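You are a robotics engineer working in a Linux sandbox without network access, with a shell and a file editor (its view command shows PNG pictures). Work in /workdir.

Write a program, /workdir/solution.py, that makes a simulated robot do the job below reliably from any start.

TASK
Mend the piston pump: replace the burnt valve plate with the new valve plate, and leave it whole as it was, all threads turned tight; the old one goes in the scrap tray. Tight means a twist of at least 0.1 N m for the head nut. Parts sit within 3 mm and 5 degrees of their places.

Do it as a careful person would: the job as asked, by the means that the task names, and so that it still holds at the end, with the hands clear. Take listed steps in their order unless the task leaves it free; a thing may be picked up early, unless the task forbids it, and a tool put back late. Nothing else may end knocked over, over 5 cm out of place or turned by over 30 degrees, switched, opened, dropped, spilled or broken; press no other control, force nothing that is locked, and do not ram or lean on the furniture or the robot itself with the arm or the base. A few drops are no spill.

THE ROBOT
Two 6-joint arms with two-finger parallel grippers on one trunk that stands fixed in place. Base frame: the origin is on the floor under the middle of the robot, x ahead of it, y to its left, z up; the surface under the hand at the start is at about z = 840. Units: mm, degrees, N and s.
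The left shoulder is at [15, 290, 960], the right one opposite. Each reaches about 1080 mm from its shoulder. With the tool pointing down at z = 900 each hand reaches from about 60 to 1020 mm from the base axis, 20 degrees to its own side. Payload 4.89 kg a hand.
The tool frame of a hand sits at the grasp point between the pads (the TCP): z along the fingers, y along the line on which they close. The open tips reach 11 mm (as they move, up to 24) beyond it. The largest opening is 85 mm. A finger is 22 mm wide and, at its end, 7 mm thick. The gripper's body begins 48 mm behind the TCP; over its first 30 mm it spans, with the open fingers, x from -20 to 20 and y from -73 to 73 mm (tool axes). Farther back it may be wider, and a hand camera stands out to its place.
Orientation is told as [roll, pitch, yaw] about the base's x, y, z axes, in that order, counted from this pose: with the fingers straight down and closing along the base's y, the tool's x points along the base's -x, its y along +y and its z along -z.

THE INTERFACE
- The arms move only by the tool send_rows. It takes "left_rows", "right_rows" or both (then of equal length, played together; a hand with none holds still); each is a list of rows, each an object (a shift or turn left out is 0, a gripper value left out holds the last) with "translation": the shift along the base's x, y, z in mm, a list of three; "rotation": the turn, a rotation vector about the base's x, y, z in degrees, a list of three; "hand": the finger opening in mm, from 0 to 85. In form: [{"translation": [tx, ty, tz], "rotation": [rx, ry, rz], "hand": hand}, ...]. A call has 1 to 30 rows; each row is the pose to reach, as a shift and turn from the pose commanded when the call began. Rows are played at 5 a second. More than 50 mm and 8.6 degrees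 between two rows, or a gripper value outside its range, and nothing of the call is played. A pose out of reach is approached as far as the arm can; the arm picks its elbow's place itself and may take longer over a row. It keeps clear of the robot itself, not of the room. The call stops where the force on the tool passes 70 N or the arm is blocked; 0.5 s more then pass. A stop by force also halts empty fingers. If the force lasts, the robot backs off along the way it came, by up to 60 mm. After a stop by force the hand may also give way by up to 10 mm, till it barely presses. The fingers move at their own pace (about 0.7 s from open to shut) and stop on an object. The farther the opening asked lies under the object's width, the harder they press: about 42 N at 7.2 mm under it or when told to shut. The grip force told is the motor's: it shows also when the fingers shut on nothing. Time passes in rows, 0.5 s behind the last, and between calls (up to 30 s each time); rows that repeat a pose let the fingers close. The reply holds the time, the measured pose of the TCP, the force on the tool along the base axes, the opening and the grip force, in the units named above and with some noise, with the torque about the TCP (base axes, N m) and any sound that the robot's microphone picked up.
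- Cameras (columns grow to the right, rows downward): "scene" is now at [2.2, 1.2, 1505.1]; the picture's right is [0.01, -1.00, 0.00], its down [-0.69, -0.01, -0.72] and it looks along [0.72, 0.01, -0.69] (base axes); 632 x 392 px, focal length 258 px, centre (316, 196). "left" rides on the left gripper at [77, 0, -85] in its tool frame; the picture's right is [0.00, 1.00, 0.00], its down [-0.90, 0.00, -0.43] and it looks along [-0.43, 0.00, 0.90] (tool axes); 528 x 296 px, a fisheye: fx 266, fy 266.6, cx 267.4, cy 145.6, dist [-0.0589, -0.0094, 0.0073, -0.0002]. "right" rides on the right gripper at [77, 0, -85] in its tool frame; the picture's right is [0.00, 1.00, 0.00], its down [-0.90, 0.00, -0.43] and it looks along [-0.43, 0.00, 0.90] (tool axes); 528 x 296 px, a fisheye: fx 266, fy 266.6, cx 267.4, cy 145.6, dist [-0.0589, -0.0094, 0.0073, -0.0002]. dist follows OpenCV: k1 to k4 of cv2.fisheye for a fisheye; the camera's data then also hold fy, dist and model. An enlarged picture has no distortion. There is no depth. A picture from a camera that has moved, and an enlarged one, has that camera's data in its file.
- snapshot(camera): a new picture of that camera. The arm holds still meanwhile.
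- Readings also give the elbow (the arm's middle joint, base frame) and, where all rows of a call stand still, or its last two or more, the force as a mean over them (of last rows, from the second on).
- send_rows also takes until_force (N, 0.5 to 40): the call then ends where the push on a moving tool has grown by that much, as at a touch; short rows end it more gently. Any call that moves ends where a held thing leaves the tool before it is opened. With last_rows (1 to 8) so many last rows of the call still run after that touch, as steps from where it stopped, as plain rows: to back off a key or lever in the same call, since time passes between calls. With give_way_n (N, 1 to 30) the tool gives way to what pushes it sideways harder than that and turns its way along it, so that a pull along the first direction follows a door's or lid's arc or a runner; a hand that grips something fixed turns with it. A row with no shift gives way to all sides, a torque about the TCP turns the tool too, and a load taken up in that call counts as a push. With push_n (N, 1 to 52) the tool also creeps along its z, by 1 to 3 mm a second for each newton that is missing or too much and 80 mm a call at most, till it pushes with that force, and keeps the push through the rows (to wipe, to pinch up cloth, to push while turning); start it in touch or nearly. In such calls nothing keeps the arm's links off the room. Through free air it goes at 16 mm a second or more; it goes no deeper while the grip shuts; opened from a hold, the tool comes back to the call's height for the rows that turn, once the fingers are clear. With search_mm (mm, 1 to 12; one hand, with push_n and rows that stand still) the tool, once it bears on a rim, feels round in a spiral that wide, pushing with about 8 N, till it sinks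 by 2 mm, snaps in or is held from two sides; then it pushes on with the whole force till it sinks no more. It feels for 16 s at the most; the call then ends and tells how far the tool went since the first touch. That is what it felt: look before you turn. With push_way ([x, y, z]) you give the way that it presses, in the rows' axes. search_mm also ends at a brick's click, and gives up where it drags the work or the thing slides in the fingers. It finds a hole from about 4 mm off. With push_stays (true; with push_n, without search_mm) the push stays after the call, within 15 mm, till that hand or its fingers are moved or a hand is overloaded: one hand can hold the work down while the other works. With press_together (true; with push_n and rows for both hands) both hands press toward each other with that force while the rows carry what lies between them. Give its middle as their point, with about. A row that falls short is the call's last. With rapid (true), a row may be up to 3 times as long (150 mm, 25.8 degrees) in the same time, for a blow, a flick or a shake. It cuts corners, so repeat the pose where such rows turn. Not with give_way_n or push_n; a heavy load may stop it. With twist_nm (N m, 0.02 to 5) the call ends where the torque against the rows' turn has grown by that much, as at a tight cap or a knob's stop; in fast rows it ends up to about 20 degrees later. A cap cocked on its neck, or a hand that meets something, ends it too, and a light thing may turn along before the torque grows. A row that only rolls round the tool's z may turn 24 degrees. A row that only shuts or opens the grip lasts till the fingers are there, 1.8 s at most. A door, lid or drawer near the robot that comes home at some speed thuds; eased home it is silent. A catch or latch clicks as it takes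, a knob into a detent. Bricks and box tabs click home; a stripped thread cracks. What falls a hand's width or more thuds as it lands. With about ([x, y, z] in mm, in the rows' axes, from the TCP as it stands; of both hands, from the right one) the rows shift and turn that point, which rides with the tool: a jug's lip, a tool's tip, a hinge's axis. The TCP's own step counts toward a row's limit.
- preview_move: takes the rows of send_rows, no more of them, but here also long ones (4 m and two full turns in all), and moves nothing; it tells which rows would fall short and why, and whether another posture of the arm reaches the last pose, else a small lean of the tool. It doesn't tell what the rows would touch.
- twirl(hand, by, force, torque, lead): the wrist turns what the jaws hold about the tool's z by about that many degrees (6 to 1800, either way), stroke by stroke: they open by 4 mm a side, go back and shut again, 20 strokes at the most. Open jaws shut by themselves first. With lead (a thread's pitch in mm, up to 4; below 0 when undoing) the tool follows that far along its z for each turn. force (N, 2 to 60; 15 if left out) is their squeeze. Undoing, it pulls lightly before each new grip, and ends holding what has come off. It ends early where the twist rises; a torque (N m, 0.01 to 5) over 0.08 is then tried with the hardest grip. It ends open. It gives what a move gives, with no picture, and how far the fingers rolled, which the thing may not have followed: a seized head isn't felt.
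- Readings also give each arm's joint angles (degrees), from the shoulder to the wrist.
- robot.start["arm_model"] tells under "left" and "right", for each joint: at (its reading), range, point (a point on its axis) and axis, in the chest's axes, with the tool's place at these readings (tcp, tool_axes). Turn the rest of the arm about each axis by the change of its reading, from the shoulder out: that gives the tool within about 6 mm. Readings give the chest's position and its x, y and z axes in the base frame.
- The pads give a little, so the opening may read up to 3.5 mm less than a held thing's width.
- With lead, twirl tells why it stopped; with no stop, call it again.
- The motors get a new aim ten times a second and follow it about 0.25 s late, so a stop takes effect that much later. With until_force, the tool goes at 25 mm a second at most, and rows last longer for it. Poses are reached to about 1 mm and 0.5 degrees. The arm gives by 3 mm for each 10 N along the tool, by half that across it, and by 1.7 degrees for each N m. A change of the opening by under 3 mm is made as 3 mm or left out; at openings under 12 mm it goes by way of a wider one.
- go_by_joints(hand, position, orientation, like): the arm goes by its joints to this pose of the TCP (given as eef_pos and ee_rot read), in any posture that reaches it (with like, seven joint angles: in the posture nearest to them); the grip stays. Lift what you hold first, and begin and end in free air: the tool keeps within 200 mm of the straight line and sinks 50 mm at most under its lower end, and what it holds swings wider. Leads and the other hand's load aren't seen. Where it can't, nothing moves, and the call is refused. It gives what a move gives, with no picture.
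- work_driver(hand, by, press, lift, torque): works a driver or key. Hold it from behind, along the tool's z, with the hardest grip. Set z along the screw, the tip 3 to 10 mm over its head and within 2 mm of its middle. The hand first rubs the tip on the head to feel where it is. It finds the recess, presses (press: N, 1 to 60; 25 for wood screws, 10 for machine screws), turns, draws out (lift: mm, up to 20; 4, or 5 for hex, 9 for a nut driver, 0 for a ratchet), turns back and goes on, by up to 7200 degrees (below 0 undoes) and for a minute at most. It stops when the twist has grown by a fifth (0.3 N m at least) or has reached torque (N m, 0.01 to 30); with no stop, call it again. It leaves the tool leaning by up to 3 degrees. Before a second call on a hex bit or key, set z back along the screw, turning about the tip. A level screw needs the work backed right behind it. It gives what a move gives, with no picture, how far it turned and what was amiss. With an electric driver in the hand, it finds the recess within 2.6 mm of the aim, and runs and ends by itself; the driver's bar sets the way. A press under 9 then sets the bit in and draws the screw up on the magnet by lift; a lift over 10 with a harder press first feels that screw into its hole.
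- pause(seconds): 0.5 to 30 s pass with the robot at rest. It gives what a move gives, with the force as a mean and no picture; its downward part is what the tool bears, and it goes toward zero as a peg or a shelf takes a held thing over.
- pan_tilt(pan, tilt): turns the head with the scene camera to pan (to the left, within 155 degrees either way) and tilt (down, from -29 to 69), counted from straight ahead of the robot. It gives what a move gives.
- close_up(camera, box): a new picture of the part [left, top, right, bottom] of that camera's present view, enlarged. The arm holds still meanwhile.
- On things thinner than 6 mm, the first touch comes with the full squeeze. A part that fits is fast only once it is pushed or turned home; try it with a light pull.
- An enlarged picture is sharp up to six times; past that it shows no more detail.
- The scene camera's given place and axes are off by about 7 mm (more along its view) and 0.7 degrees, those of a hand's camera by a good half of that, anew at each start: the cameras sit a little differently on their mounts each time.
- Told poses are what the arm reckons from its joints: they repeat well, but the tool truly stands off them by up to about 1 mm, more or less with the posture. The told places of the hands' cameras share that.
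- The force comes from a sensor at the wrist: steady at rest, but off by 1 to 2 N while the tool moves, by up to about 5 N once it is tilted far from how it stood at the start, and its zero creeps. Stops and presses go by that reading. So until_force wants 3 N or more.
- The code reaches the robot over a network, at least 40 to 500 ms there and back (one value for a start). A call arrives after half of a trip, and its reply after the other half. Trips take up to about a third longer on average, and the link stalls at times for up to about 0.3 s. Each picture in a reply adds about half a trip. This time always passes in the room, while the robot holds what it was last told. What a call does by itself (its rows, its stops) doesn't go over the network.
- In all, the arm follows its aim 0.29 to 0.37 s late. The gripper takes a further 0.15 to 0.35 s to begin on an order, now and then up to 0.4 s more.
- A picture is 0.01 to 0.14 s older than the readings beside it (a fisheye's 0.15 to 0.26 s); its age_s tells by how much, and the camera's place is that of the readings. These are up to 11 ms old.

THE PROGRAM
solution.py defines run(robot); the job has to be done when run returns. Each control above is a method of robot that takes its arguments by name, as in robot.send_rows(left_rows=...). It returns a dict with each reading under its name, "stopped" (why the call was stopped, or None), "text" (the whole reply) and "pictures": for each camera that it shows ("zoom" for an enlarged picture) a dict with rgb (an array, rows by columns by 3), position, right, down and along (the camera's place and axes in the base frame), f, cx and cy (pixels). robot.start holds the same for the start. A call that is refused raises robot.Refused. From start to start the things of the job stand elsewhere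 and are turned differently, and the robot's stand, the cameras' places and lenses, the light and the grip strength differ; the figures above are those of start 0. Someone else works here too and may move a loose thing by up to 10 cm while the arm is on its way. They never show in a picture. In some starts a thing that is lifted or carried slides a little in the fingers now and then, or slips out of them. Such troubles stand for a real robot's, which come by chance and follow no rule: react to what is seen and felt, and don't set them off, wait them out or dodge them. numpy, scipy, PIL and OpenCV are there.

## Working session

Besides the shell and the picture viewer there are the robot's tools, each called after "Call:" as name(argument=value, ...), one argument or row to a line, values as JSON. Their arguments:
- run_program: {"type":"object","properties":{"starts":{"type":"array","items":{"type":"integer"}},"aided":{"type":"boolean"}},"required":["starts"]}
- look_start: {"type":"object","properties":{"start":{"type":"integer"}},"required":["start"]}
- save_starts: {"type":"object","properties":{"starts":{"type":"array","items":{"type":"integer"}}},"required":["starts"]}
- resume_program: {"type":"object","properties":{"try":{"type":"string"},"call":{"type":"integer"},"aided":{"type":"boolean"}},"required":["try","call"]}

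Start 0 reads:
t: 0.0
left_eef_pos: [452.5, 142.0, 1222.2]
left_ee_rot: [-0.1, 0.0, 0.0]
left_ft_force: [0.1, 0.1, 0.1]
left_torque: [-0.01, 0.0, 0.0]
left_width: 85.3
left_grip_force: 0.0
left_joint angles: [19.1, -3.0, 0.0, 81.2, 78.2, 89.9, 19.1]
left_elbow: [37.0, 420.8, 1383.9]
right_eef_pos: [463.0, -315.7, 1228.4]
right_ee_rot: [0.0, -0.1, 0.0]
right_ft_force: [0.0, -0.1, -0.3]
right_torque: [0.02, -0.01, 0.0]
right_width: 85.3
right_grip_force: 0.0
right_joint angles: [-4.2, -11.8, 0.0, 87.8, 76.1, 90.0, -4.3]
right_elbow: [-26.1, -406.9, 1375.9]
chest position: [0.0, 0.2, 960.0]
chest axes: [[1.0, 0.0, 0.0], [0.0, 1.0, 0.0], [0.0, 0.0, 1.0]]
head pan, tilt: [0.8, 43.8]
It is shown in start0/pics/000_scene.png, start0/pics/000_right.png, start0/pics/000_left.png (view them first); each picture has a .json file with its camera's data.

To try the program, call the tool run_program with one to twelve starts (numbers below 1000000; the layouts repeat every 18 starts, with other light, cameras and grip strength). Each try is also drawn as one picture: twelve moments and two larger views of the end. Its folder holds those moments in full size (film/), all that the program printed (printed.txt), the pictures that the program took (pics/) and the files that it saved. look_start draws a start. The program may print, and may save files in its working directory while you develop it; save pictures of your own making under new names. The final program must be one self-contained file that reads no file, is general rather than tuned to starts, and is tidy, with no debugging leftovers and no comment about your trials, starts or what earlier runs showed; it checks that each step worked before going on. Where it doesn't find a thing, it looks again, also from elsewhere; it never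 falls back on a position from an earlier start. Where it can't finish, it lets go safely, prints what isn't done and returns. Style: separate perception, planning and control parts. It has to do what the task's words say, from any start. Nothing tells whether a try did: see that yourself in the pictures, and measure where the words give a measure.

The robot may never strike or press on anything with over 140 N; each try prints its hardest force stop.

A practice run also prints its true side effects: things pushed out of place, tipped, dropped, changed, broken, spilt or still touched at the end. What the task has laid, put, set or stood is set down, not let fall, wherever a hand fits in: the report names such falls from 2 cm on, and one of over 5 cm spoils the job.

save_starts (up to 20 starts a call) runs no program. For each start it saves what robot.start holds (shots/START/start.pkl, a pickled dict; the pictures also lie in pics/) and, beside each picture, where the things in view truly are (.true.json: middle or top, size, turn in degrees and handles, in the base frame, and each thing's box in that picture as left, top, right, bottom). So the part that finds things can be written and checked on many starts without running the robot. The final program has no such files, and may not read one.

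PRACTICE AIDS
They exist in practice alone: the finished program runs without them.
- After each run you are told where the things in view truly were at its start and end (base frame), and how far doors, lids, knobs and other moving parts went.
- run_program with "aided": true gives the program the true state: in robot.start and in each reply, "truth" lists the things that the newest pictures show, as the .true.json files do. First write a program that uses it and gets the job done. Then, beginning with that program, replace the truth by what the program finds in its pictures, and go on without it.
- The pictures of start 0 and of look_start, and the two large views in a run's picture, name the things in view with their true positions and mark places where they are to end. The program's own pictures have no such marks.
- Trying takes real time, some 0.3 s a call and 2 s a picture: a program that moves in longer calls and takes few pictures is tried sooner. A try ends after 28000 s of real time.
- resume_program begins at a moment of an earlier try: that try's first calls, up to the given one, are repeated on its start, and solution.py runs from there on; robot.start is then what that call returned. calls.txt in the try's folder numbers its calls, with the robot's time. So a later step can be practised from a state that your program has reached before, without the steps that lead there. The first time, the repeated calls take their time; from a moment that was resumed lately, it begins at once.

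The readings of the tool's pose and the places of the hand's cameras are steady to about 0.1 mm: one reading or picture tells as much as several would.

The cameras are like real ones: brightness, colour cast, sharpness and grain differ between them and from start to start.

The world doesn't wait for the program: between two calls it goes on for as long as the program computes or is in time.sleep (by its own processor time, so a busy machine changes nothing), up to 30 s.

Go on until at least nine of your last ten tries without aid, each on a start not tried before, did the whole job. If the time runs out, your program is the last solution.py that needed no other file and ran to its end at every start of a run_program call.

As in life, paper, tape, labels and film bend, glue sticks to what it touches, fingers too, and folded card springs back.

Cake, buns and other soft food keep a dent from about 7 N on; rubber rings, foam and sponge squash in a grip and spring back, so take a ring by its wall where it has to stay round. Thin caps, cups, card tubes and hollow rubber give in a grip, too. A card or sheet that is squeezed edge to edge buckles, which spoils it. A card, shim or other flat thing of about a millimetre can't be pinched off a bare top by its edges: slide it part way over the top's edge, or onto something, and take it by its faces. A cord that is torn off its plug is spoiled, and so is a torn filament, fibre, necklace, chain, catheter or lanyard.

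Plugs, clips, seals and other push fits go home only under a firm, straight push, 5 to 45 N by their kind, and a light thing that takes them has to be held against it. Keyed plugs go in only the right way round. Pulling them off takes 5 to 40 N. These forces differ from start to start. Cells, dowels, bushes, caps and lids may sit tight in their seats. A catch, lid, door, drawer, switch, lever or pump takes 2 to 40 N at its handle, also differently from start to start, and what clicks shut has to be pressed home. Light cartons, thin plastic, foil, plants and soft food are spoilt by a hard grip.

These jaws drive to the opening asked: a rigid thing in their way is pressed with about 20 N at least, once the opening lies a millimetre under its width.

```bash
cd /workdir; ls -laR . | head -50; cat start0/pics/*.json; nproc; python3 -c "import cv2, scipy, numpy; print(cv2.__version__, scipy.__version__, numpy.__version__)"; pip list 2>/dev/null
```

```text
.:
total 16
drwxr-xr-x  4 agent agent 4096 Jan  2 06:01 .
drwxr-xr-x 22 root  root  4096 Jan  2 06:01 ..
drwxr-xr-x  2 agent agent 4096 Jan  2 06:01 pics
drwxr-xr-x  3 agent agent 4096 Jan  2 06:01 start0

./pics:
total 8
drwxr-xr-x 2 agent agent 4096 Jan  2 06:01 .
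drwxr-xr-x 4 agent agent 4096 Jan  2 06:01 ..

./start0:
total 12
drwxr-xr-x 3 agent agent 4096 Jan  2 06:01 .
drwxr-xr-x 4 agent agent 4096 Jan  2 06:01 ..
drwxr-xr-x 2 agent agent 4096 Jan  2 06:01 pics

./start0/pics:
total 796
drwxr-xr-x 2 agent agent   4096 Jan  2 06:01 .
drwxr-xr-x 3 agent agent   4096 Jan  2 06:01 ..
-rw-r--r-- 1 agent agent    273 Jan  1  1970 000_left.json
-rw-r--r-- 1 agent agent 233930 Jan  1  1970 000_left.png
-rw-r--r-- 1 agent agent    272 Jan  1  1970 000_right.json
-rw-r--r-- 1 agent agent 249708 Jan  1  1970 000_right.png
-rw-r--r-- 1 agent agent    190 Jan  1  1970 000_scene.json
-rw-r--r-- 1 agent agent 306303 Jan  1  1970 000_scene.png
{"position": [375.9, 143.2, 1307.1], "right": [0.0005, 1.0, -0.0009], "down": [0.9024, -0.0001, 0.4308], "along": [0.4308, -0.0009, -0.9024], "f": 266.0, "cx": 267.4, "cy": 145.6, "fy": 266.6, "dist": [-0.0589, -0.0094, 0.0073, -0.0002], "model": "fisheye", "age_s": 0.217}{"position": [385.4, -314.9, 1311.7], "right": [-0.0004, 1.0, 0.0006], "down": [0.9016, 0.0001, 0.4325], "along": [0.4325, 0.0007, -0.9016], "f": 266.0, "cx": 267.4, "cy": 145.6, "fy": 266.6, "dist": [-0.0589, -0.0094, 0.0073, -0.0002], "model": "fisheye", "age_s": 0.186}{"position": [2.2, 1.2, 1505.1], "right": [0.0138, -0.9999, 0.0], "down": [-0.692, -0.0095, -0.7219], "along": [0.7218, 0.0099, -0.692], "f": 258.3, "cx": 316.0, "cy": 196.0, "age_s": 0.131}2
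4.12.0 1.16.1 2.3.5
```

View /workdir/start0/pics/000_scene.png

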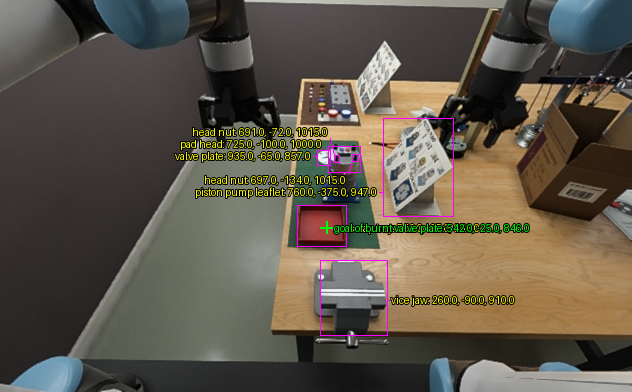

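View /workdir/start0/pics/000_right.png

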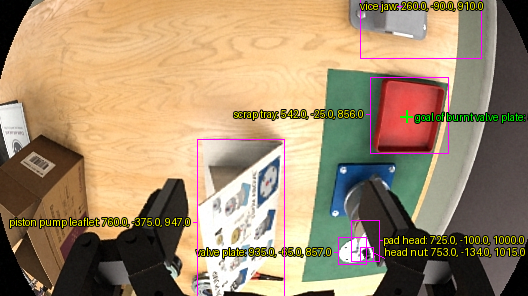

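View /workdir/start0/pics/000_left.png

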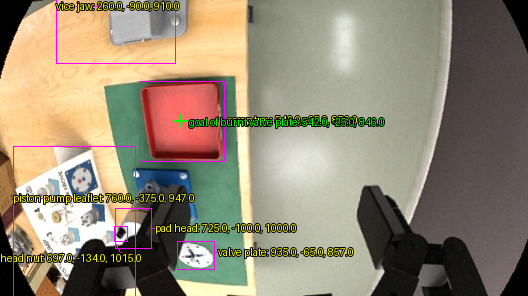

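Call:
save_starts(
  starts=[0,1,2,3,4,5,6,7,8,9,10,11,12,13,14,15,16,17],
)

```text
shots/0: start.pkl, pics/000_scene.true.json, pics/000_right.true.json, pics/000_left.true.json
shots/1: start.pkl, pics/000_scene.true.json, pics/000_right.true.json, pics/000_left.true.json
shots/2: start.pkl, pics/000_scene.true.json, pics/000_right.true.json, pics/000_left.true.json
shots/3: start.pkl, pics/000_scene.true.json, pics/000_right.true.json, pics/000_left.true.json
shots/4: start.pkl, pics/000_scene.true.json, pics/000_right.true.json, pics/000_left.true.json
shots/5: start.pkl, pics/000_scene.true.json, pics/000_right.true.json, pics/000_left.true.json
shots/6: start.pkl, pics/000_scene.true.json, pics/000_right.true.json, pics/000_left.true.json
shots/7: start.pkl, pics/000_scene.true.json, pics/000_right.true.json, pics/000_left.true.json
shots/8: start.pkl, pics/000_scene.true.json, pics/000_right.true.json, pics/000_left.true.json
shots/9: start.pkl, pics/000_scene.true.json, pics/000_right.true.json, pics/000_left.true.json
shots/10: start.pkl, pics/000_scene.true.json, pics/000_right.true.json, pics/000_left.true.json
shots/11: start.pkl, pics/000_scene.true.json, pics/000_right.true.json, pics/000_left.true.json
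shots/12: start.pkl, pics/000_scene.true.json, pics/000_right.true.json, pics/000_left.true.json
shots/13: start.pkl, pics/000_scene.true.json, pics/000_right.true.json, pics/000_left.true.json
shots/14: start.pkl, pics/000_scene.true.json, pics/000_right.true.json, pics/000_left.true.json
shots/15: start.pkl, pics/000_scene.true.json, pics/000_right.true.json, pics/000_left.true.json
shots/16: start.pkl, pics/000_scene.true.json, pics/000_right.true.json, pics/000_left.true.json
shots/17: start.pkl, pics/000_scene.true.json, pics/000_right.true.json, pics/000_left.true.json
```

Call:
look_start(
  start=1,
)

```text
t: 0.0
left_eef_pos: [435.9, 186.1, 1243.7]
left_ee_rot: [0.0, 0.0, 0.0]
left_ft_force: [0.0, -0.3, -0.1]
left_torque: [0.04, 0.0, 0.0]
left_width: 85.2
left_grip_force: 0.1
left_joint angles: [14.2, -7.5, 0.0, 82.1, 74.5, 89.9, 14.2]
left_elbow: [3.9, 426.9, 1381.0]
right_eef_pos: [435.6, -187.9, 1235.6]
right_ee_rot: [0.0, -0.1, 0.0]
right_ft_force: [-0.2, -0.1, 0.0]
right_torque: [0.02, -0.03, -0.01]
right_width: 85.2
right_grip_force: 0.1
right_joint angles: [14.1, -8.1, 0.0, 83.8, 75.8, 90.0, 14.0]
right_elbow: [-0.1, -428.1, 1380.9]
chest position: [-0.1, -0.1, 960.1]
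chest axes: [[1.0, 0.0, 0.0], [0.0, 1.0, 0.0], [0.0, 0.0, 1.0]]
head pan, tilt: [1.0, 43.4]
pictures: runs/002_start1/pics/000_scene.png, runs/002_start1/pics/000_right.png, runs/002_start1/pics/000_left.png
```

```bash
cd /workdir; cat shots/0/pics/000_scene.true.json; echo; cat shots/0/pics/000_right.true.json; echo; ls shots/0/pics; python3 -c "
import pickle
d=pickle.load(open('shots/0/start.pkl','rb'))
for k,v in d.items():
    if k=='pictures':
        for c,p in v.items(): print(c,{a:(b.shape if a=='rgb' else b) for a,b in p.items()})
    else: print(k,v)
"
```

```text
{"time_s": 0.0, "things": [{"name": "valve plate", "centre": [935.0, -65.0, 857.0], "size": [106.0, 106.0, 31.0], "yaw": -164.0, "tilt": 0, "foot_top_z": [842.0, 873.0], "box": [317, 150, 330, 165]}, {"name": "pad head", "centre": [725.0, -100.0, 1000.0], "size": [106.0, 106.0, 56.0], "yaw": 180.0, "tilt": 0, "foot_top_z": [972.0, 1028.0], "box": [328, 146, 360, 172]}, {"name": "head nut", "centre": [697.0, -134.0, 1015.0], "size": [17.0, 17.0, 18.0], "yaw": -180.0, "tilt": 0, "foot_top_z": [1006.0, 1024.0], "box": [352, 154, 358, 161]}, {"name": "head nut", "centre": [753.0, -134.0, 1015.0], "size": [17.0, 17.0, 18.0], "yaw": -180.0, "tilt": 0, "foot_top_z": [1006.0, 1024.0]}, {"name": "head nut", "centre": [691.0, -72.0, 1015.0], "size": [17.0, 17.0, 18.0], "yaw": -180.0, "tilt": 0, "foot_top_z": [1006.0, 1024.0], "box": [334, 155, 339, 162]}, {"name": "scrap", "top": [542.0, -25.0, 846.0], "size": [144.0, 144.0], "yaw": 180.0}, {"name": "scrap tray", "centre": [542.0, -25.0, 856.0], "size": [150.0, 150.0, 28.0], "yaw": 180.0, "tilt": 0, "foot_top_z": [842.0, 870.0], "box": [297, 205, 346, 246]}, {"name": "vice jaw", "centre": [260.0, -90.0, 910.0], "moves": "slides", "axis": [-1.0, 0.0, 0.0], "now":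 0.0, "shut_open": [0.0, 80.0], "box": [320, 260, 387, 335]}, {"name": "piston pump leaflet", "centre": [760.0, -375.0, 947.0], "size": [310.0, 163.0, 213.0], "yaw": 178.0, "tilt": 0, "foot_top_z": [840.0, 1053.0], "box": [383, 118, 453, 216]}]}
{"time_s": 0.0, "things": [{"name": "valve plate", "centre": [935.0, -65.0, 857.0], "size": [106.0, 106.0, 31.0], "yaw": -164.0, "tilt": 0, "foot_top_z": [842.0, 873.0], "box": [338, 237, 366, 264]}, {"name": "pad head", "centre": [725.0, -100.0, 1000.0], "size": [106.0, 106.0, 56.0], "yaw": 180.0, "tilt": 0, "foot_top_z": [972.0, 1028.0], "box": [351, 220, 379, 261]}, {"name": "head nut", "centre": [697.0, -134.0, 1015.0], "size": [17.0, 17.0, 18.0], "yaw": -180.0, "tilt": 0, "foot_top_z": [1006.0, 1024.0]}, {"name": "head nut", "centre": [753.0, -134.0, 1015.0], "size": [17.0, 17.0, 18.0], "yaw": -180.0, "tilt": 0, "foot_top_z": [1006.0, 1024.0], "box": [360, 247, 373, 261]}, {"name": "head nut", "centre": [691.0, -72.0, 1015.0], "size": [17.0, 17.0, 18.0], "yaw": -180.0, "tilt": 0, "foot_top_z": [1006.0, 1024.0]}, {"name": "scrap", "top": [542.0, -25.0, 846.0], "size": [144.0, 144.0], "yaw": 180.0}, {"name": "scrap tray", "centre": [542.0, -25.0, 856.0], "size": [150.0, 150.0, 28.0], "yaw": 180.0, "tilt": 0, "foot_top_z": [842.0, 870.0], "box": [370, 77, 448, 153]}, {"name": "vice jaw", "centre": [260.0, -90.0, 910.0], "moves": "slides", "axis": [-1.0, 0.0, 0.0], "now": 0.0, "shut_open": [0.0, 80.0], "box": [360, -68, 481, 58]}, {"name": "piston pump leaflet", "centre": [760.0, -375.0, 947.0], "size": [310.0, 163.0, 213.0], "yaw": 178.0, "tilt": 0, "foot_top_z": [840.0, 1053.0], "box": [197, 139, 284, 302]}]}
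000_left.json
000_left.png
000_left.true.json
000_right.json
000_right.png
000_right.true.json
000_scene.json
000_scene.png
000_scene.true.json
stopped None
text t: 0.0
left_eef_pos: [452.5, 142.0, 1222.2]
left_ee_rot: [-0.1, 0.0, 0.0]
left_ft_force: [0.1, 0.1, 0.1]
left_torque: [-0.01, 0.0, 0.0]
left_width: 85.3
left_grip_force: 0.0
left_joint angles: [19.1, -3.0, 0.0, 81.2, 78.2, 89.9, 19.1]
left_elbow: [37.0, 420.8, 1383.9]
right_eef_pos: [463.0, -315.7, 1228.4]
right_ee_rot: [0.0, -0.1, 0.0]
right_ft_force: [0.0, -0.1, -0.3]
right_torque: [0.02, -0.01, 0.0]
right_width: 85.3
right_grip_force: 0.0
right_joint angles: [-4.2, -11.8, 0.0, 87.8, 76.1, 90.0, -4.3]
right_elbow: [-26.1, -406.9, 1375.9]
chest position: [0.0, 0.2, 960.0]
chest axes: [[1.0, 0.0, 0.0], [0.0, 1.0, 0.0], [0.0, 0.0, 1.0]]
head pan, tilt: [0.8, 43.8]
t 0.0
left_eef_pos [452.5, 142.0, 1222.2]
left_ee_rot [-0.1, 0.0, 0.0]
left_ft_force [0.1, 0.1, 0.1]
left_torque [-0.01, 0.0, 0.0]
left_width 85.3
left_grip_force 0.0
left_joint angles [19.1, -3.0, 0.0, 81.2, 78.2, 89.9, 19.1]
left_elbow [37.0, 420.8, 1383.9]
right_eef_pos [463.0, -315.7, 1228.4]
right_ee_rot [0.0, -0.1, 0.0]
right_ft_force [0.0, -0.1, -0.3]
right_torque [0.02, -0.01, 0.0]
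right_width 85.3
right_grip_force 0.0
right_joint angles [-4.2, -11.8, 0.0, 87.8, 76.1, 90.0, -4.3]
right_elbow [-26.1, -406.9, 1375.9]
chest position [0.0, 0.2, 960.0]
chest axes [[1.0, 0.0, 0.0], [0.0, 1.0, 0.0], [0.0, 0.0, 1.0]]
head pan, tilt [0.8, 43.8]
scene {'position': array([2.2000e+00, 1.2000e+00, 1.5051e+03]), 'right': array([ 0.0138, -0.9999,  0.    ]), 'down': array([-0.692 , -0.0095, -0.7219]), 'along': array([ 0.7218,  0.0099, -0.692 ]), 'f': 258.3, 'cx': 316.0, 'cy': 196.0, 'age_s': 0.131, 'rgb': (392, 632, 3)}
right {'position': array([ 385.4, -314.9, 1311.7]), 'right': array([-4.e-04,  1.e+00,  6.e-04]), 'down': array([9.016e-01, 1.000e-04, 4.325e-01]), 'along': array([ 4.325e-01,  7.000e-04, -9.016e-01]), 'f': 266.0, 'cx': 267.4, 'cy': 145.6, 'fy': 266.6, 'dist': array([-0.0589, -0.0094,  0.0073, -0.0002]), 'model': 'fisheye', 'age_s': 0.186, 'rgb': (296, 528, 3)}
left {'position': array([ 375.9,  143.2, 1307.1]), 'right': array([ 5.e-04,  1.e+00, -9.e-04]), 'down': array([ 9.024e-01, -1.000e-04,  4.308e-01]), 'along': array([ 4.308e-01, -9.000e-04, -9.024e-01]), 'f': 266.0, 'cx': 267.4, 'cy': 145.6, 'fy': 266.6, 'dist': array([-0.0589, -0.0094,  0.0073, -0.0002]), 'model': 'fisheye', 'age_s': 0.217, 'rgb': (296, 528, 3)}
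arm_model {'left': {'at': [19.11, -2.96, 0.01, 81.18, 78.21, 89.94, 19.1], 'range': [[-170.0, 170.0], [-95.0, 112.0], [0.0, 0.0], [2.0, 164.0], [-66.0, 273.0], [-170.0, 170.0], [-175.0, 175.0]], 'point': [[60.0, 420.0, 0.0], [14.8, 289.6, 0.0], [14.8, 289.6, 0.0], [37.0, 420.6, 424.4], [399.6, 295.0, 504.5], [358.0, 174.9, 504.5], [452.5, 142.1, 404.4]], 'axis': [[0.0, 0.0, -1.0], [0.3273, 0.9449, 0.0], [0.0, 0.0, 0.0], [0.3273, 0.9449, 0.0], [-0.3273, -0.9449, 0.0], [0.9449, -0.3273, -0.0003], [0.0006, 0.0009, 1.0]], 'slides': [False, False, False, False, False, False, False], 'tcp': [452.4, 142.0, 262.4], 'tool_axes': [[-1.0, 0.0001, 0.0006], [0.0001, 1.0, -0.0009], [-0.0006, -0.0009, -1.0]]}, 'right': {'at': [-4.24, -11.77, 0.0, 87.85, 76.15, 89.97, -4.29], 'range': [[-170.0, 170.0], [-95.0, 112.0], [0.0, 0.0], [2.0, 164.0], [-66.0, 273.0], [-170.0, 170.0], [-175.0, 175.0]], 'point': [[60.0, -420.0, 0.0], [70.2, -282.4, 0.0], [70.2, -282.4, 0.0], [-25.9, -406.6, 416.1], [353.5, -434.7, 510.4], [362.9, -308.1, 510.4], [462.8, -315.4, 410.5]], 'axis': [[0.0, 0.0, 1.0], [0.074, 0.9973, 0.0], [0.0, 0.0, 0.0], [0.074, 0.9973, 0.0], [-0.074, -0.9973, 0.0], [-0.9973, 0.074, -0.0012], [0.0013, 0.0005, -1.0]], 'slides': [False, False, False, False, False, False, False], 'tcp': [462.9, -315.4, 268.4], 'tool_axes': [[-1.0, -0.0008, -0.0013], [-0.0008, 1.0, 0.0005], [0.0013, 0.0005, -1.0]]}}
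```

```bash
cd /workdir; python3 -c "
from PIL import Image
W,H=632,392
for k in range(2):
    im=Image.new('RGB',(W*3,H*3))
    for i in range(9):
        im.paste(Image.open(f'shots/{k*9+i}/pics/000_scene.png'),((i%3)*W,(i//3)*H))
    im.save(f'pics/m{k}.png')
"
```

```text
(no output)
```

View /workdir/pics/m0.png

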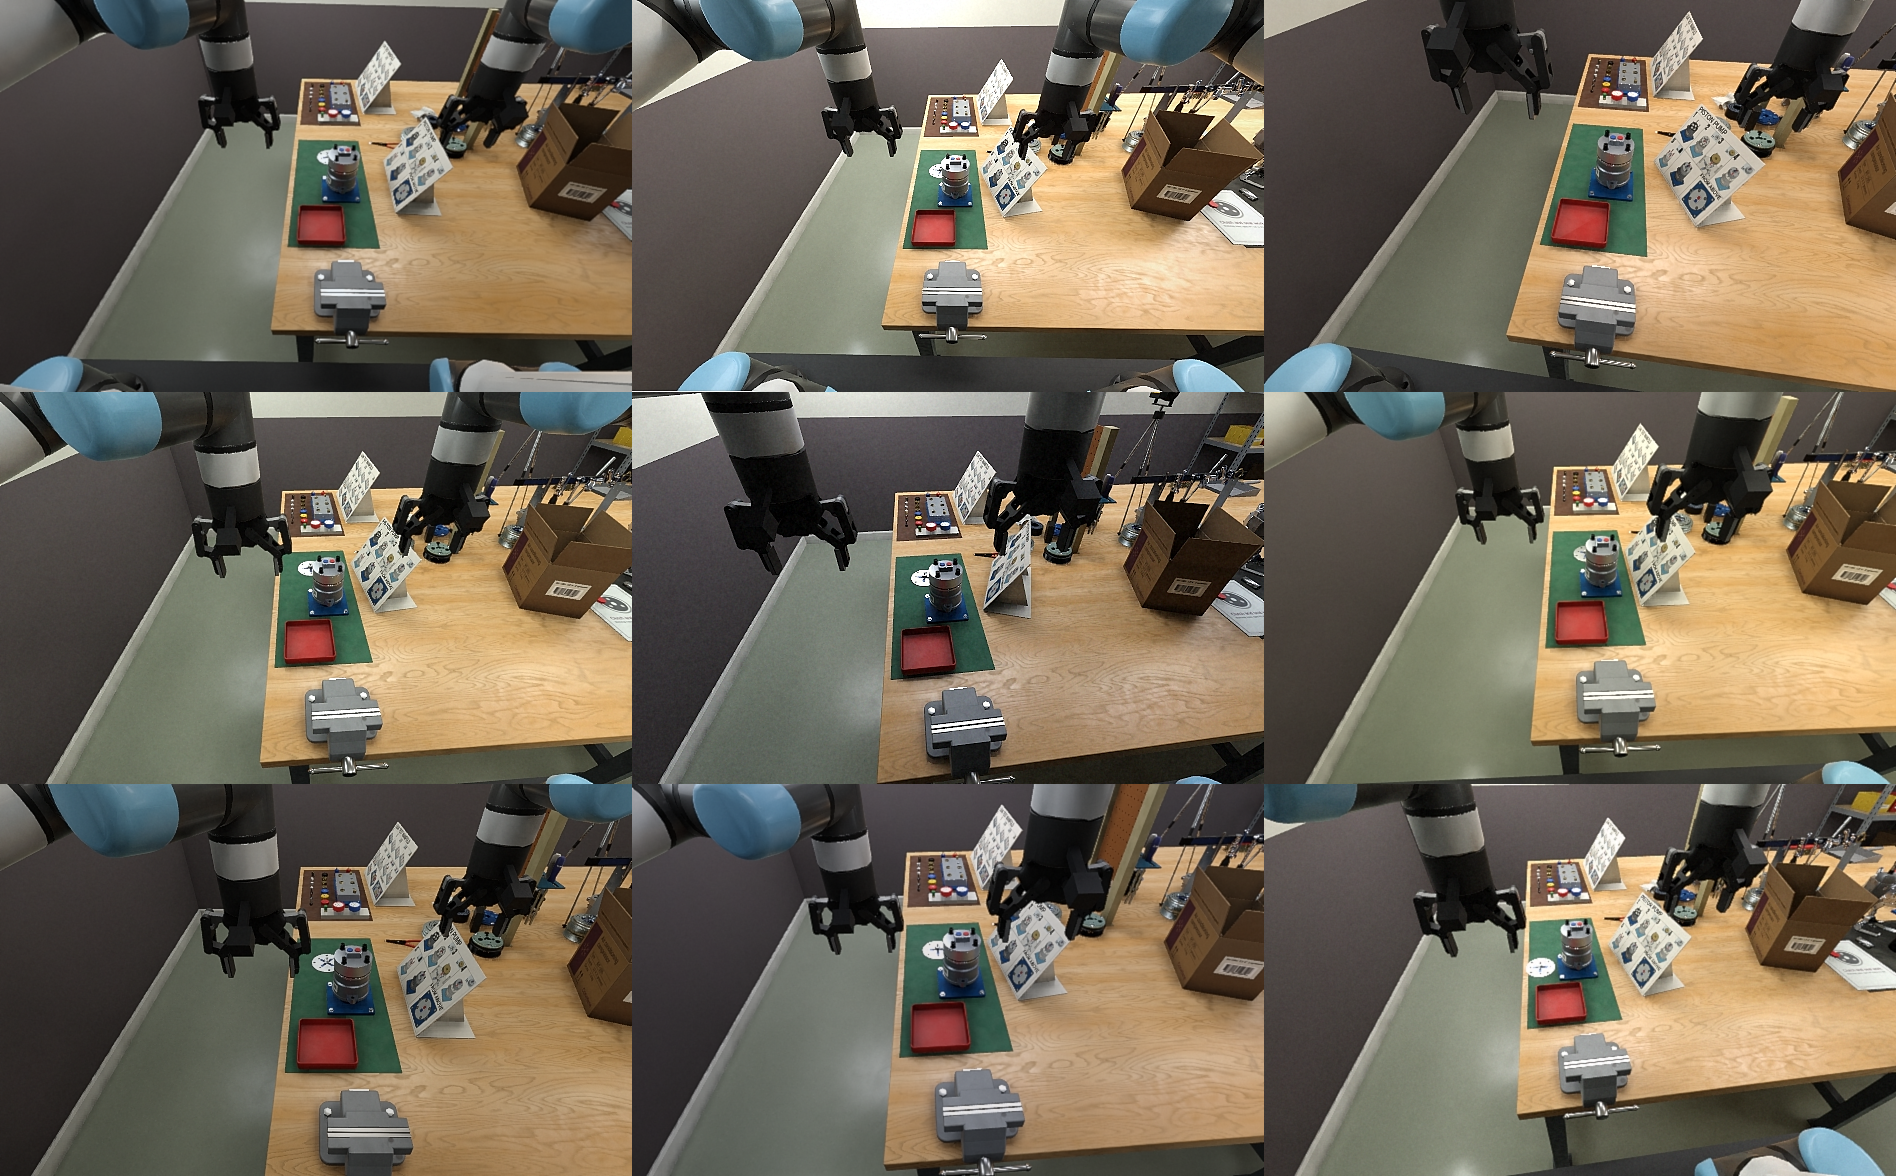

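View /workdir/pics/m1.png

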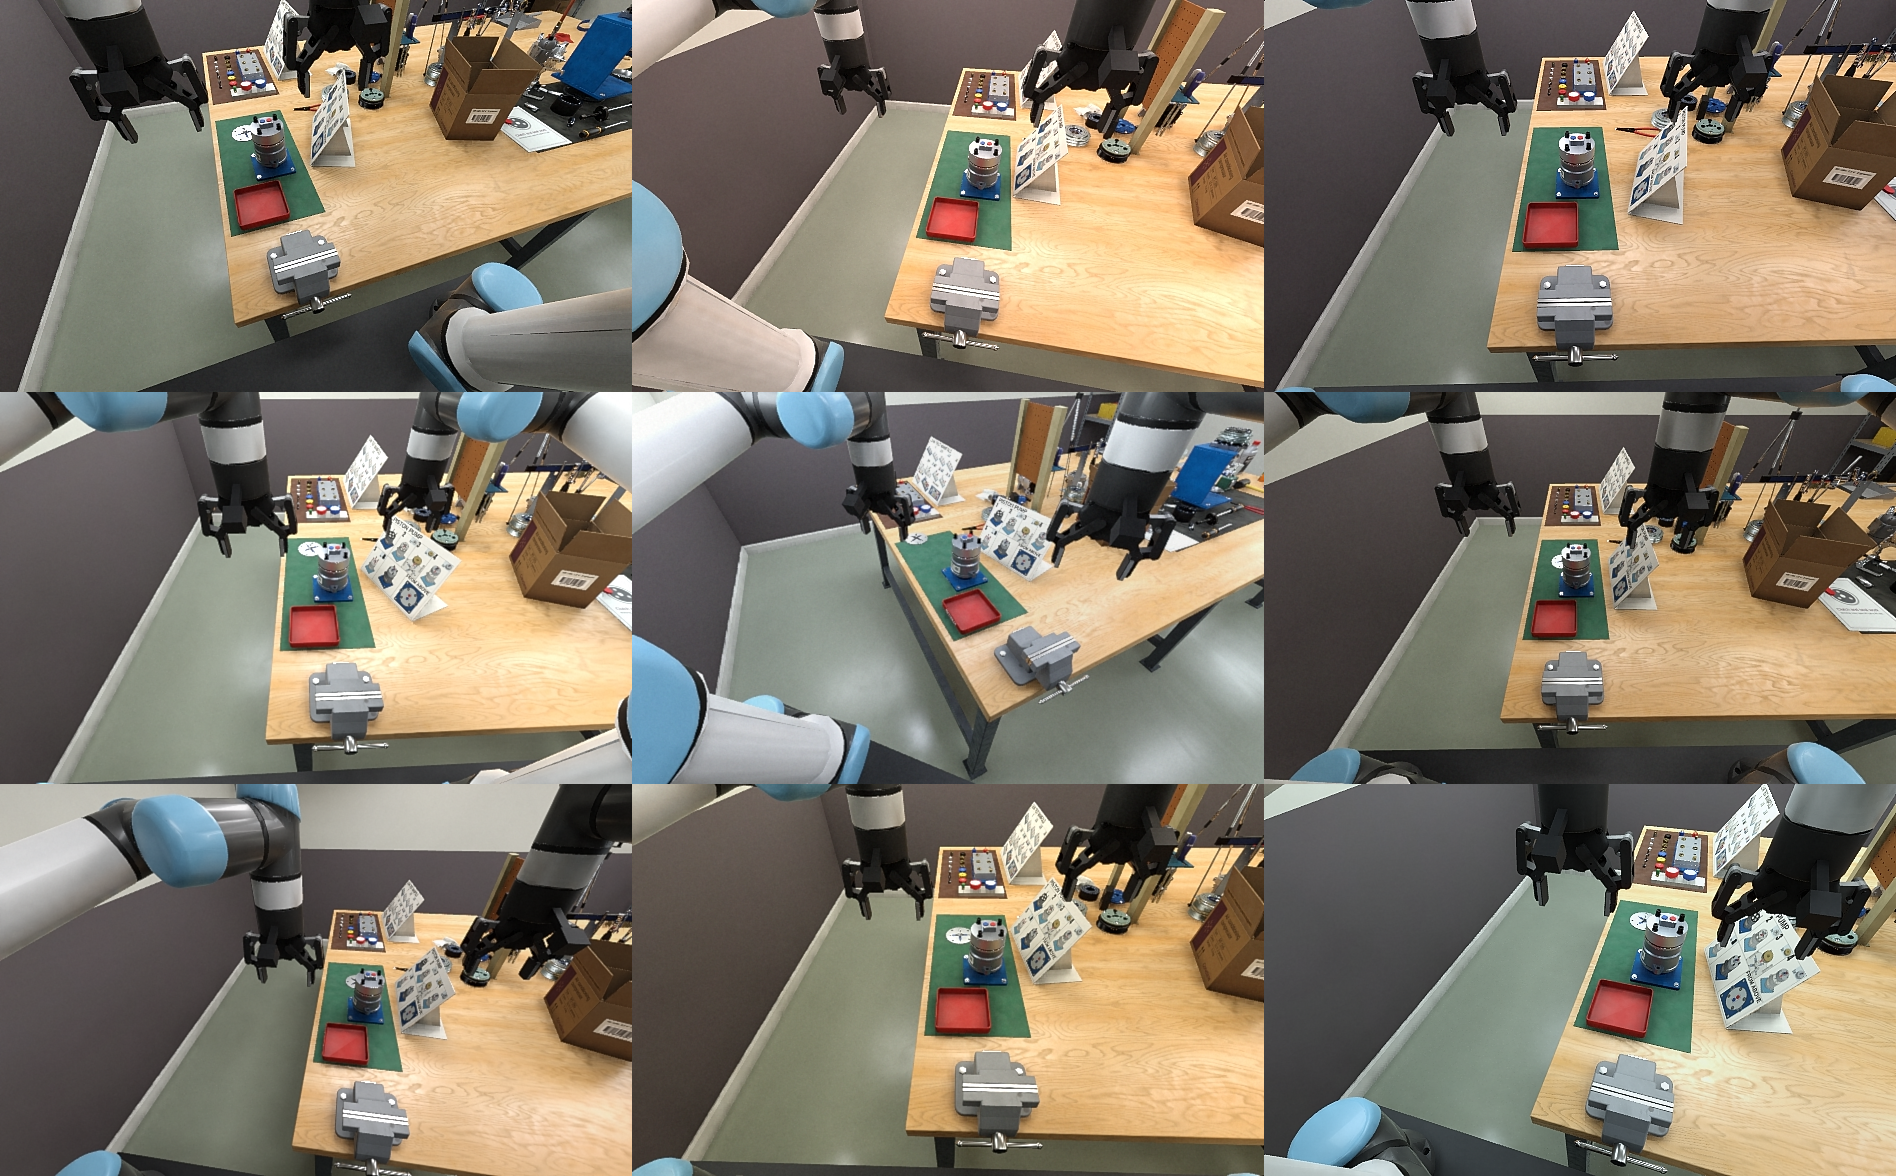

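```bash
cd /workdir; python3 -c "
import json,pickle
for s in range(18):
    seen={}
    for c in ['scene','right','left']:
        for t in json.load(open(f'shots/{s}/pics/000_{c}.true.json'))['things']:
            k=(t['name'],tuple(t.get('centre',t.get('top'))))
            seen[k]=t
    d=pickle.load(open(f'shots/{s}/start.pkl','rb'))
    print('---',s,d['left_eef_pos'],d['right_eef_pos'],d['head pan, tilt'], d['pictures']['scene']['f'], d['chest position'])
    for k,t in sorted(seen.items()):
        if k[0] in ('scrap','vice jaw'): continue
        print('   ',k,t.get('size'),t.get('yaw'))
"
```

```text
--- 0 [452.5, 142.0, 1222.2] [463.0, -315.7, 1228.4] [0.8, 43.8] 258.3 [0.0, 0.2, 960.0]
    ('head nut', (691.0, -72.0, 1015.0)) [17.0, 17.0, 18.0] -180.0
    ('head nut', (697.0, -134.0, 1015.0)) [17.0, 17.0, 18.0] -180.0
    ('head nut', (753.0, -134.0, 1015.0)) [17.0, 17.0, 18.0] -180.0
    ('pad head', (725.0, -100.0, 1000.0)) [106.0, 106.0, 56.0] 180.0
    ('piston pump leaflet', (760.0, -375.0, 947.0)) [310.0, 163.0, 213.0] 178.0
    ('scrap tray', (542.0, -25.0, 856.0)) [150.0, 150.0, 28.0] 180.0
    ('valve plate', (935.0, -65.0, 857.0)) [106.0, 106.0, 31.0] -164.0
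--- 1 [435.9, 186.1, 1243.7] [435.6, -187.9, 1235.6] [1.0, 43.4] 235.0 [-0.1, -0.1, 960.1]
    ('head nut', (691.0, 28.0, 1015.0)) [17.0, 17.0, 18.0] -180.0
    ('head nut', (697.0, -34.0, 1015.0)) [17.0, 17.0, 18.0] -180.0
    ('head nut', (753.0, -34.0, 1015.0)) [17.0, 17.0, 18.0] -180.0
    ('head nut', (759.0, 28.0, 1015.0)) [17.0, 17.0, 18.0] -180.0
    ('pad head', (725.0, 0.0, 1000.0)) [106.0, 106.0, 56.0] 180.0
    ('scrap tray', (542.0, 75.0, 856.0)) [150.0, 150.0, 28.0] 180.0
    ('valve plate', (892.0, 67.0, 857.0)) [106.0, 106.0, 31.0] 78.0
--- 2 [350.2, 167.2, 1309.4] [498.0, -257.0, 1233.2] [8.0, 45.5] 295.5 [0.1, 0.2, 960.0]
    ('burnt valve plate', (725.0, 0.0, 983.0)) [106.0, 106.0, 31.0] 180.0
    ('head nut', (691.0, 28.0, 1015.0)) [17.0, 17.0, 18.0] 180.0
    ('head nut', (697.0, -34.0, 1015.0)) [17.0, 17.0, 18.0] 180.0
    ('head nut', (753.0, -34.0, 1015.0)) [17.0, 17.0, 18.0] 180.0
    ('head nut', (759.0, 28.0, 1015.0)) [17.0, 17.0, 18.0] 180.0
    ('pad head', (725.0, 0.0, 1000.0)) [106.0, 106.0, 56.0] 180.0
    ('piston pump leaflet', (752.0, -272.0, 947.0)) [310.0, 163.0, 213.0] -160.0
    ('valve plate', (896.0, -18.0, 857.0)) [106.0, 106.0, 31.0] 178.0
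--- 3 [379.6, 77.2, 1251.2] [407.2, -242.3, 1265.8] [-3.7, 39.6] 269.4 [-0.1, 0.2, 960.0]
    ('burnt valve plate', (725.0, -100.0, 983.0)) [106.0, 106.0, 31.0] 180.0
    ('head nut', (691.0, -72.0, 1015.0)) [17.0, 17.0, 18.0] 180.0
    ('head nut', (697.0, -134.0, 1015.0)) [17.0, 17.0, 18.0] 180.0
    ('head nut', (753.0, -134.0, 1015.0)) [17.0, 17.0, 18.0] 180.0
    ('head nut', (759.0, -72.0, 1015.0)) [17.0, 17.0, 18.0] 180.0
    ('pad head', (725.0, -100.0, 1000.0)) [106.0, 106.0, 56.0] 180.0
    ('scrap tray', (542.0, -25.0, 856.0)) [150.0, 150.0, 28.0] 180.0
    ('valve plate', (941.0, -49.0, 857.0)) [106.0, 106.0, 31.0] 92.0
    ('vice screw bar', (185.0, -90.0, 886.0)) None None
--- 4 [362.1, 138.9, 1286.5] [343.3, -181.2, 1308.4] [-7.0, 39.2] 283.1 [0.0, 0.2, 959.9]
    ('burnt valve plate', (725.0, -100.0, 983.0)) [106.0, 106.0, 31.0] -180.0
    ('head nut', (691.0, -72.0, 1015.0)) [17.0, 17.0, 18.0] -180.0
    ('head nut', (697.0, -134.0, 1015.0)) [17.0, 17.0, 18.0] -180.0
    ('head nut', (753.0, -134.0, 1015.0)) [17.0, 17.0, 18.0] -180.0
    ('head nut', (759.0, -72.0, 1015.0)) [17.0, 17.0, 18.0] -180.0
    ('pad head', (725.0, -100.0, 1000.0)) [106.0, 106.0, 56.0] 180.0
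    ('valve plate', (908.0, -38.0, 857.0)) [106.0, 106.0, 31.0] 76.0
--- 5 [458.8, 119.4, 1213.4] [343.5, -180.8, 1287.9] [-2.1, 43.6] 276.1 [0.1, -0.1, 960.1]
    ('burnt valve plate', (725.0, -100.0, 983.0)) [106.0, 106.0, 31.0] -180.0
    ('head nut', (691.0, -72.0, 1015.0)) [17.0, 17.0, 18.0] -180.0
    ('head nut', (697.0, -134.0, 1015.0)) [17.0, 17.0, 18.0] -180.0
    ('head nut', (753.0, -134.0, 1015.0)) [17.0, 17.0, 18.0] -180.0
    ('head nut', (759.0, -72.0, 1015.0)) [17.0, 17.0, 18.0] -180.0
    ('pad head', (725.0, -100.0, 1000.0)) [106.0, 106.0, 56.0] 180.0
    ('scrap tray', (542.0, -25.0, 856.0)) [150.0, 150.0, 28.0] 180.0
    ('valve plate', (903.0, -63.0, 857.0)) [106.0, 106.0, 31.0] -22.0
    ('vice screw bar', (185.0, -90.0, 886.0)) None None
--- 6 [379.5, 82.3, 1225.4] [490.1, -271.6, 1227.8] [0.8, 39.3] 316.7 [-0.1, -0.0, 960.1]
    ('burnt valve plate', (725.0, -100.0, 983.0)) [106.0, 106.0, 31.0] 180.0
    ('head nut', (691.0, -72.0, 1015.0)) [17.0, 17.0, 18.0] 180.0
    ('head nut', (697.0, -134.0, 1015.0)) [17.0, 17.0, 18.0] 180.0
    ('head nut', (753.0, -134.0, 1015.0)) [17.0, 17.0, 18.0] 180.0
    ('head nut', (759.0, -72.0, 1015.0)) [17.0, 17.0, 18.0] 180.0
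    ('pad head', (725.0, -100.0, 1000.0)) [106.0, 106.0, 56.0] 180.0
    ('piston pump leaflet', (726.0, -353.0, 947.0)) [310.0, 163.0, 213.0] 179.0
    ('scrap tray', (542.0, -25.0, 856.0)) [150.0, 150.0, 28.0] 180.0
    ('valve plate', (911.0, -34.0, 857.0)) [106.0, 106.0, 31.0] -131.0
    ('vice screw bar', (185.0, -90.0, 886.0)) None None
--- 7 [462.0, 107.9, 1183.2] [355.1, -156.7, 1272.2] [-4.3, 42.3] 311.3 [-0.1, 0.0, 960.1]
    ('burnt valve plate', (725.0, -100.0, 983.0)) [106.0, 106.0, 31.0] -180.0
    ('head nut', (691.0, -72.0, 1015.0)) [17.0, 17.0, 18.0] -180.0
    ('head nut', (697.0, -134.0, 1015.0)) [17.0, 17.0, 18.0] -180.0
    ('head nut', (753.0, -134.0, 1015.0)) [17.0, 17.0, 18.0] -180.0
    ('head nut', (759.0, -72.0, 1015.0)) [17.0, 17.0, 18.0] -180.0
    ('pad head', (725.0, -100.0, 1000.0)) [106.0, 106.0, 56.0] 180.0
    ('scrap tray', (542.0, -25.0, 856.0)) [150.0, 150.0, 28.0] 180.0
    ('valve plate', (900.0, -37.0, 857.0)) [106.0, 106.0, 31.0] -90.0
    ('vice screw bar', (185.0, -90.0, 886.0)) None None
--- 8 [375.8, 96.4, 1237.0] [395.8, -260.9, 1274.2] [-7.8, 42.3] 270.6 [-0.0, 0.2, 960.0]
    ('burnt valve plate', (775.0, -100.0, 983.0)) [106.0, 106.0, 31.0] 180.0
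    ('head nut', (741.0, -72.0, 1015.0)) [17.0, 17.0, 18.0] 180.0
    ('head nut', (747.0, -134.0, 1015.0)) [17.0, 17.0, 18.0] 180.0
    ('head nut', (803.0, -134.0, 1015.0)) [17.0, 17.0, 18.0] 180.0
    ('head nut', (809.0, -72.0, 1015.0)) [17.0, 17.0, 18.0] 180.0
    ('pad head', (775.0, -100.0, 1000.0)) [106.0, 106.0, 56.0] 180.0
    ('valve plate', (787.0, 34.0, 857.0)) [106.0, 106.0, 31.0] -3.0
    ('vice screw bar', (235.0, -90.0, 886.0)) None None
--- 9 [378.5, 84.8, 1265.2] [347.4, -172.4, 1307.7] [-19.1, 49.1] 265.9 [-0.0, -0.1, 959.8]
    ('burnt valve plate', (725.0, -100.0, 983.0)) [106.0, 106.0, 31.0] -180.0
    ('head nut', (691.0, -72.0, 1015.0)) [17.0, 17.0, 18.0] -180.0
    ('head nut', (697.0, -134.0, 1015.0)) [17.0, 17.0, 18.0] -180.0
    ('head nut', (753.0, -134.0, 1015.0)) [17.0, 17.0, 18.0] -180.0
    ('head nut', (759.0, -72.0, 1015.0)) [17.0, 17.0, 18.0] -180.0
    ('pad head', (725.0, -100.0, 1000.0)) [106.0, 106.0, 56.0] 180.0
    ('valve plate', (946.0, -32.0, 857.0)) [106.0, 106.0, 31.0] 99.0
--- 10 [526.3, 290.0, 1215.9] [372.0, -110.0, 1312.8] [8.3, 45.0] 264.8 [-0.1, 0.1, 960.1]
    ('burnt valve plate', (725.0, 0.0, 983.0)) [106.0, 106.0, 31.0] 180.0
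    ('head nut', (691.0, 28.0, 1015.0)) [17.0, 17.0, 18.0] 180.0
    ('head nut', (697.0, -34.0, 1015.0)) [17.0, 17.0, 18.0] 180.0
    ('head nut', (753.0, -34.0, 1015.0)) [17.0, 17.0, 18.0] 180.0
    ('head nut', (759.0, 28.0, 1015.0)) [17.0, 17.0, 18.0] 180.0
    ('pad head', (725.0, 0.0, 1000.0)) [106.0, 106.0, 56.0] 180.0
    ('scrap tray', (542.0, 75.0, 856.0)) [150.0, 150.0, 28.0] 180.0
--- 11 [442.0, 171.5, 1236.7] [429.0, -202.1, 1266.2] [-0.9, 45.3] 291.6 [0.2, 0.1, 960.2]
    ('burnt valve plate', (725.0, 0.0, 983.0)) [106.0, 106.0, 31.0] 180.0
    ('head nut', (691.0, 28.0, 1015.0)) [17.0, 17.0, 18.0] 180.0
    ('head nut', (697.0, -34.0, 1015.0)) [17.0, 17.0, 18.0] 180.0
    ('head nut', (753.0, -34.0, 1015.0)) [17.0, 17.0, 18.0] 180.0
    ('head nut', (759.0, 28.0, 1015.0)) [17.0, 17.0, 18.0] 180.0
    ('pad head', (725.0, 0.0, 1000.0)) [106.0, 106.0, 56.0] 180.0
    ('scrap tray', (542.0, 75.0, 856.0)) [150.0, 150.0, 28.0] 180.0
    ('valve plate', (928.0, 6.0, 857.0)) [106.0, 106.0, 31.0] -104.0
--- 12 [379.8, 79.2, 1261.1] [509.7, -232.9, 1221.6] [-2.0, 43.0] 268.5 [0.2, -0.1, 960.1]
    ('burnt valve plate', (725.0, -100.0, 983.0)) [106.0, 106.0, 31.0] 180.0
    ('head nut', (691.0, -72.0, 1015.0)) [17.0, 17.0, 18.0] 180.0
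    ('head nut', (697.0, -134.0, 1015.0)) [17.0, 17.0, 18.0] 180.0
    ('head nut', (753.0, -134.0, 1015.0)) [17.0, 17.0, 18.0] 180.0
    ('head nut', (759.0, -72.0, 1015.0)) [17.0, 17.0, 18.0] 180.0
    ('pad head', (725.0, -100.0, 1000.0)) [106.0, 106.0, 56.0] 180.0
    ('piston pump leaflet', (731.0, -360.0, 947.0)) [310.0, 163.0, 213.0] -156.0
    ('scrap tray', (542.0, -25.0, 856.0)) [150.0, 150.0, 28.0] 180.0
    ('valve plate', (985.0, -28.0, 857.0)) [106.0, 106.0, 31.0] -62.0
--- 13 [450.0, 333.9, 1207.1] [381.7, -69.8, 1267.7] [19.8, 40.8] 263.8 [0.0, -0.0, 960.0]
    ('burnt valve plate', (795.0, 230.0, 983.0)) [106.0, 106.0, 31.0] -135.0
    ('head nut', (752.0, 226.0, 1015.0)) [17.0, 17.0, 18.0] -135.0
    ('head nut', (799.0, 186.0, 1015.0)) [17.0, 17.0, 18.0] -135.0
    ('head nut', (799.0, 274.0, 1015.0)) [17.0, 17.0, 18.0] -135.0
    ('head nut', (839.0, 226.0, 1015.0)) [17.0, 17.0, 18.0] -135.0
    ('pad head', (795.0, 230.0, 1000.0)) [106.0, 106.0, 56.0] -135.0
    ('scrap tray', (613.0, 154.0, 856.0)) [150.0, 150.0, 28.0] -135.0
    ('valve plate', (989.0, 527.0, 857.0)) [106.0, 106.0, 31.0] -106.0
    ('vice screw bar', (407.0, -145.0, 886.0)) None None
--- 14 [439.2, 179.6, 1260.7] [358.7, -147.0, 1282.5] [-0.1, 43.2] 240.8 [0.2, 0.0, 960.0]
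    ('burnt valve plate', (725.0, 0.0, 983.0)) [106.0, 106.0, 31.0] -180.0
    ('head nut', (691.0, 28.0, 1015.0)) [17.0, 17.0, 18.0] -180.0
    ('head nut', (697.0, -34.0, 1015.0)) [17.0, 17.0, 18.0] -180.0
    ('head nut', (753.0, -34.0, 1015.0)) [17.0, 17.0, 18.0] -180.0
    ('head nut', (759.0, 28.0, 1015.0)) [17.0, 17.0, 18.0] -180.0
    ('pad head', (725.0, 0.0, 1000.0)) [106.0, 106.0, 56.0] 180.0
    ('scrap tray', (542.0, 75.0, 856.0)) [150.0, 150.0, 28.0] 180.0
    ('valve plate', (888.0, 60.0, 857.0)) [106.0, 106.0, 31.0] -161.0
--- 15 [370.8, 113.9, 1247.9] [391.2, -268.6, 1284.0] [7.2, 37.0] 233.7 [0.0, 0.1, 960.0]
    ('burnt valve plate', (725.0, -100.0, 983.0)) [106.0, 106.0, 31.0] 180.0
    ('head nut', (691.0, -72.0, 1015.0)) [17.0, 17.0, 18.0] 180.0
    ('head nut', (697.0, -134.0, 1015.0)) [17.0, 17.0, 18.0] 180.0
    ('head nut', (753.0, -134.0, 1015.0)) [17.0, 17.0, 18.0] 180.0
    ('head nut', (759.0, -72.0, 1015.0)) [17.0, 17.0, 18.0] 180.0
    ('pad head', (725.0, -100.0, 1000.0)) [106.0, 106.0, 56.0] 180.0
    ('valve plate', (915.0, -70.0, 857.0)) [106.0, 106.0, 31.0] 136.0
--- 16 [460.6, 112.1, 1219.7] [419.8, -220.3, 1281.9] [1.8, 44.9] 289.5 [0.2, 0.1, 960.2]
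    ('burnt valve plate', (725.0, -100.0, 983.0)) [106.0, 106.0, 31.0] 180.0
    ('head nut', (691.0, -72.0, 1015.0)) [17.0, 17.0, 18.0] 180.0
    ('head nut', (697.0, -134.0, 1015.0)) [17.0, 17.0, 18.0] 180.0
    ('head nut', (753.0, -134.0, 1015.0)) [17.0, 17.0, 18.0] 180.0
    ('head nut', (759.0, -72.0, 1015.0)) [17.0, 17.0, 18.0] 180.0
    ('pad head', (725.0, -100.0, 1000.0)) [106.0, 106.0, 56.0] 180.0
    ('scrap tray', (542.0, -25.0, 856.0)) [150.0, 150.0, 28.0] 180.0
    ('valve plate', (923.0, -19.0, 857.0)) [106.0, 106.0, 31.0] -177.0
--- 17 [362.0, 138.6, 1267.2] [372.3, -108.7, 1241.3] [16.0, 45.4] 319.1 [0.1, -0.0, 959.8]
    ('burnt valve plate', (725.0, 0.0, 983.0)) [106.0, 106.0, 31.0] 180.0
    ('head nut', (691.0, 28.0, 1015.0)) [17.0, 17.0, 18.0] 180.0
    ('head nut', (697.0, -34.0, 1015.0)) [17.0, 17.0, 18.0] 180.0
    ('head nut', (753.0, -34.0, 1015.0)) [17.0, 17.0, 18.0] 180.0
    ('head nut', (759.0, 28.0, 1015.0)) [17.0, 17.0, 18.0] 180.0
    ('pad head', (725.0, 0.0, 1000.0)) [106.0, 106.0, 56.0] 180.0
    ('valve plate', (960.0, 68.0, 857.0)) [106.0, 106.0, 31.0] 142.0
    ('vice screw bar', (185.0, 10.0, 886.0)) None None
```

```bash
cd /workdir; cat > solution.py <<'EOF'
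import numpy as np
from PIL import Image
def run(robot):
    r=robot.close_up(camera='scene',box=[370,110,470,220])
    print(r['text']); print({k:v for k,v in r['pictures']['zoom'].items() if k!='rgb'}, r['pictures']['zoom']['rgb'].shape)
    r=robot.close_up(camera='scene',box=[290,135,390,210])
    print(r['text']); print({k:v for k,v in r['pictures']['zoom'].items() if k!='rgb'}, r['pictures']['zoom']['rgb'].shape)
    # right hand above pump
    p=np.array(r['right_eef_pos'])
    tgt=np.array([690,-100,1150.])
    d=tgt-p
    rows=[{'translation':list(d*(i+1)/10)} for i in range(10)]
    r=robot.send_rows(right_rows=rows)
    print(r['text']); print(r.keys(), r['pictures'].keys())
    r=robot.snapshot(camera='right')
    print(r['text'])
    r=robot.close_up(camera='right',box=[180,80,360,260])
    print(r['text']); print({k:v for k,v in r['pictures']['zoom'].items() if k!='rgb'}, r['pictures']['zoom']['rgb'].shape)
    rows=[{'translation':[200*(i+1)/10,35*(i+1)/10,-50*(i+1)/10]} for i in range(10)]
    r=robot.send_rows(right_rows=rows)
    r=robot.snapshot(camera='right')
    print(r['text'])
    r=robot.close_up(camera='right',box=[180,20,360,200])
EOF
```

```text
(no output)
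```

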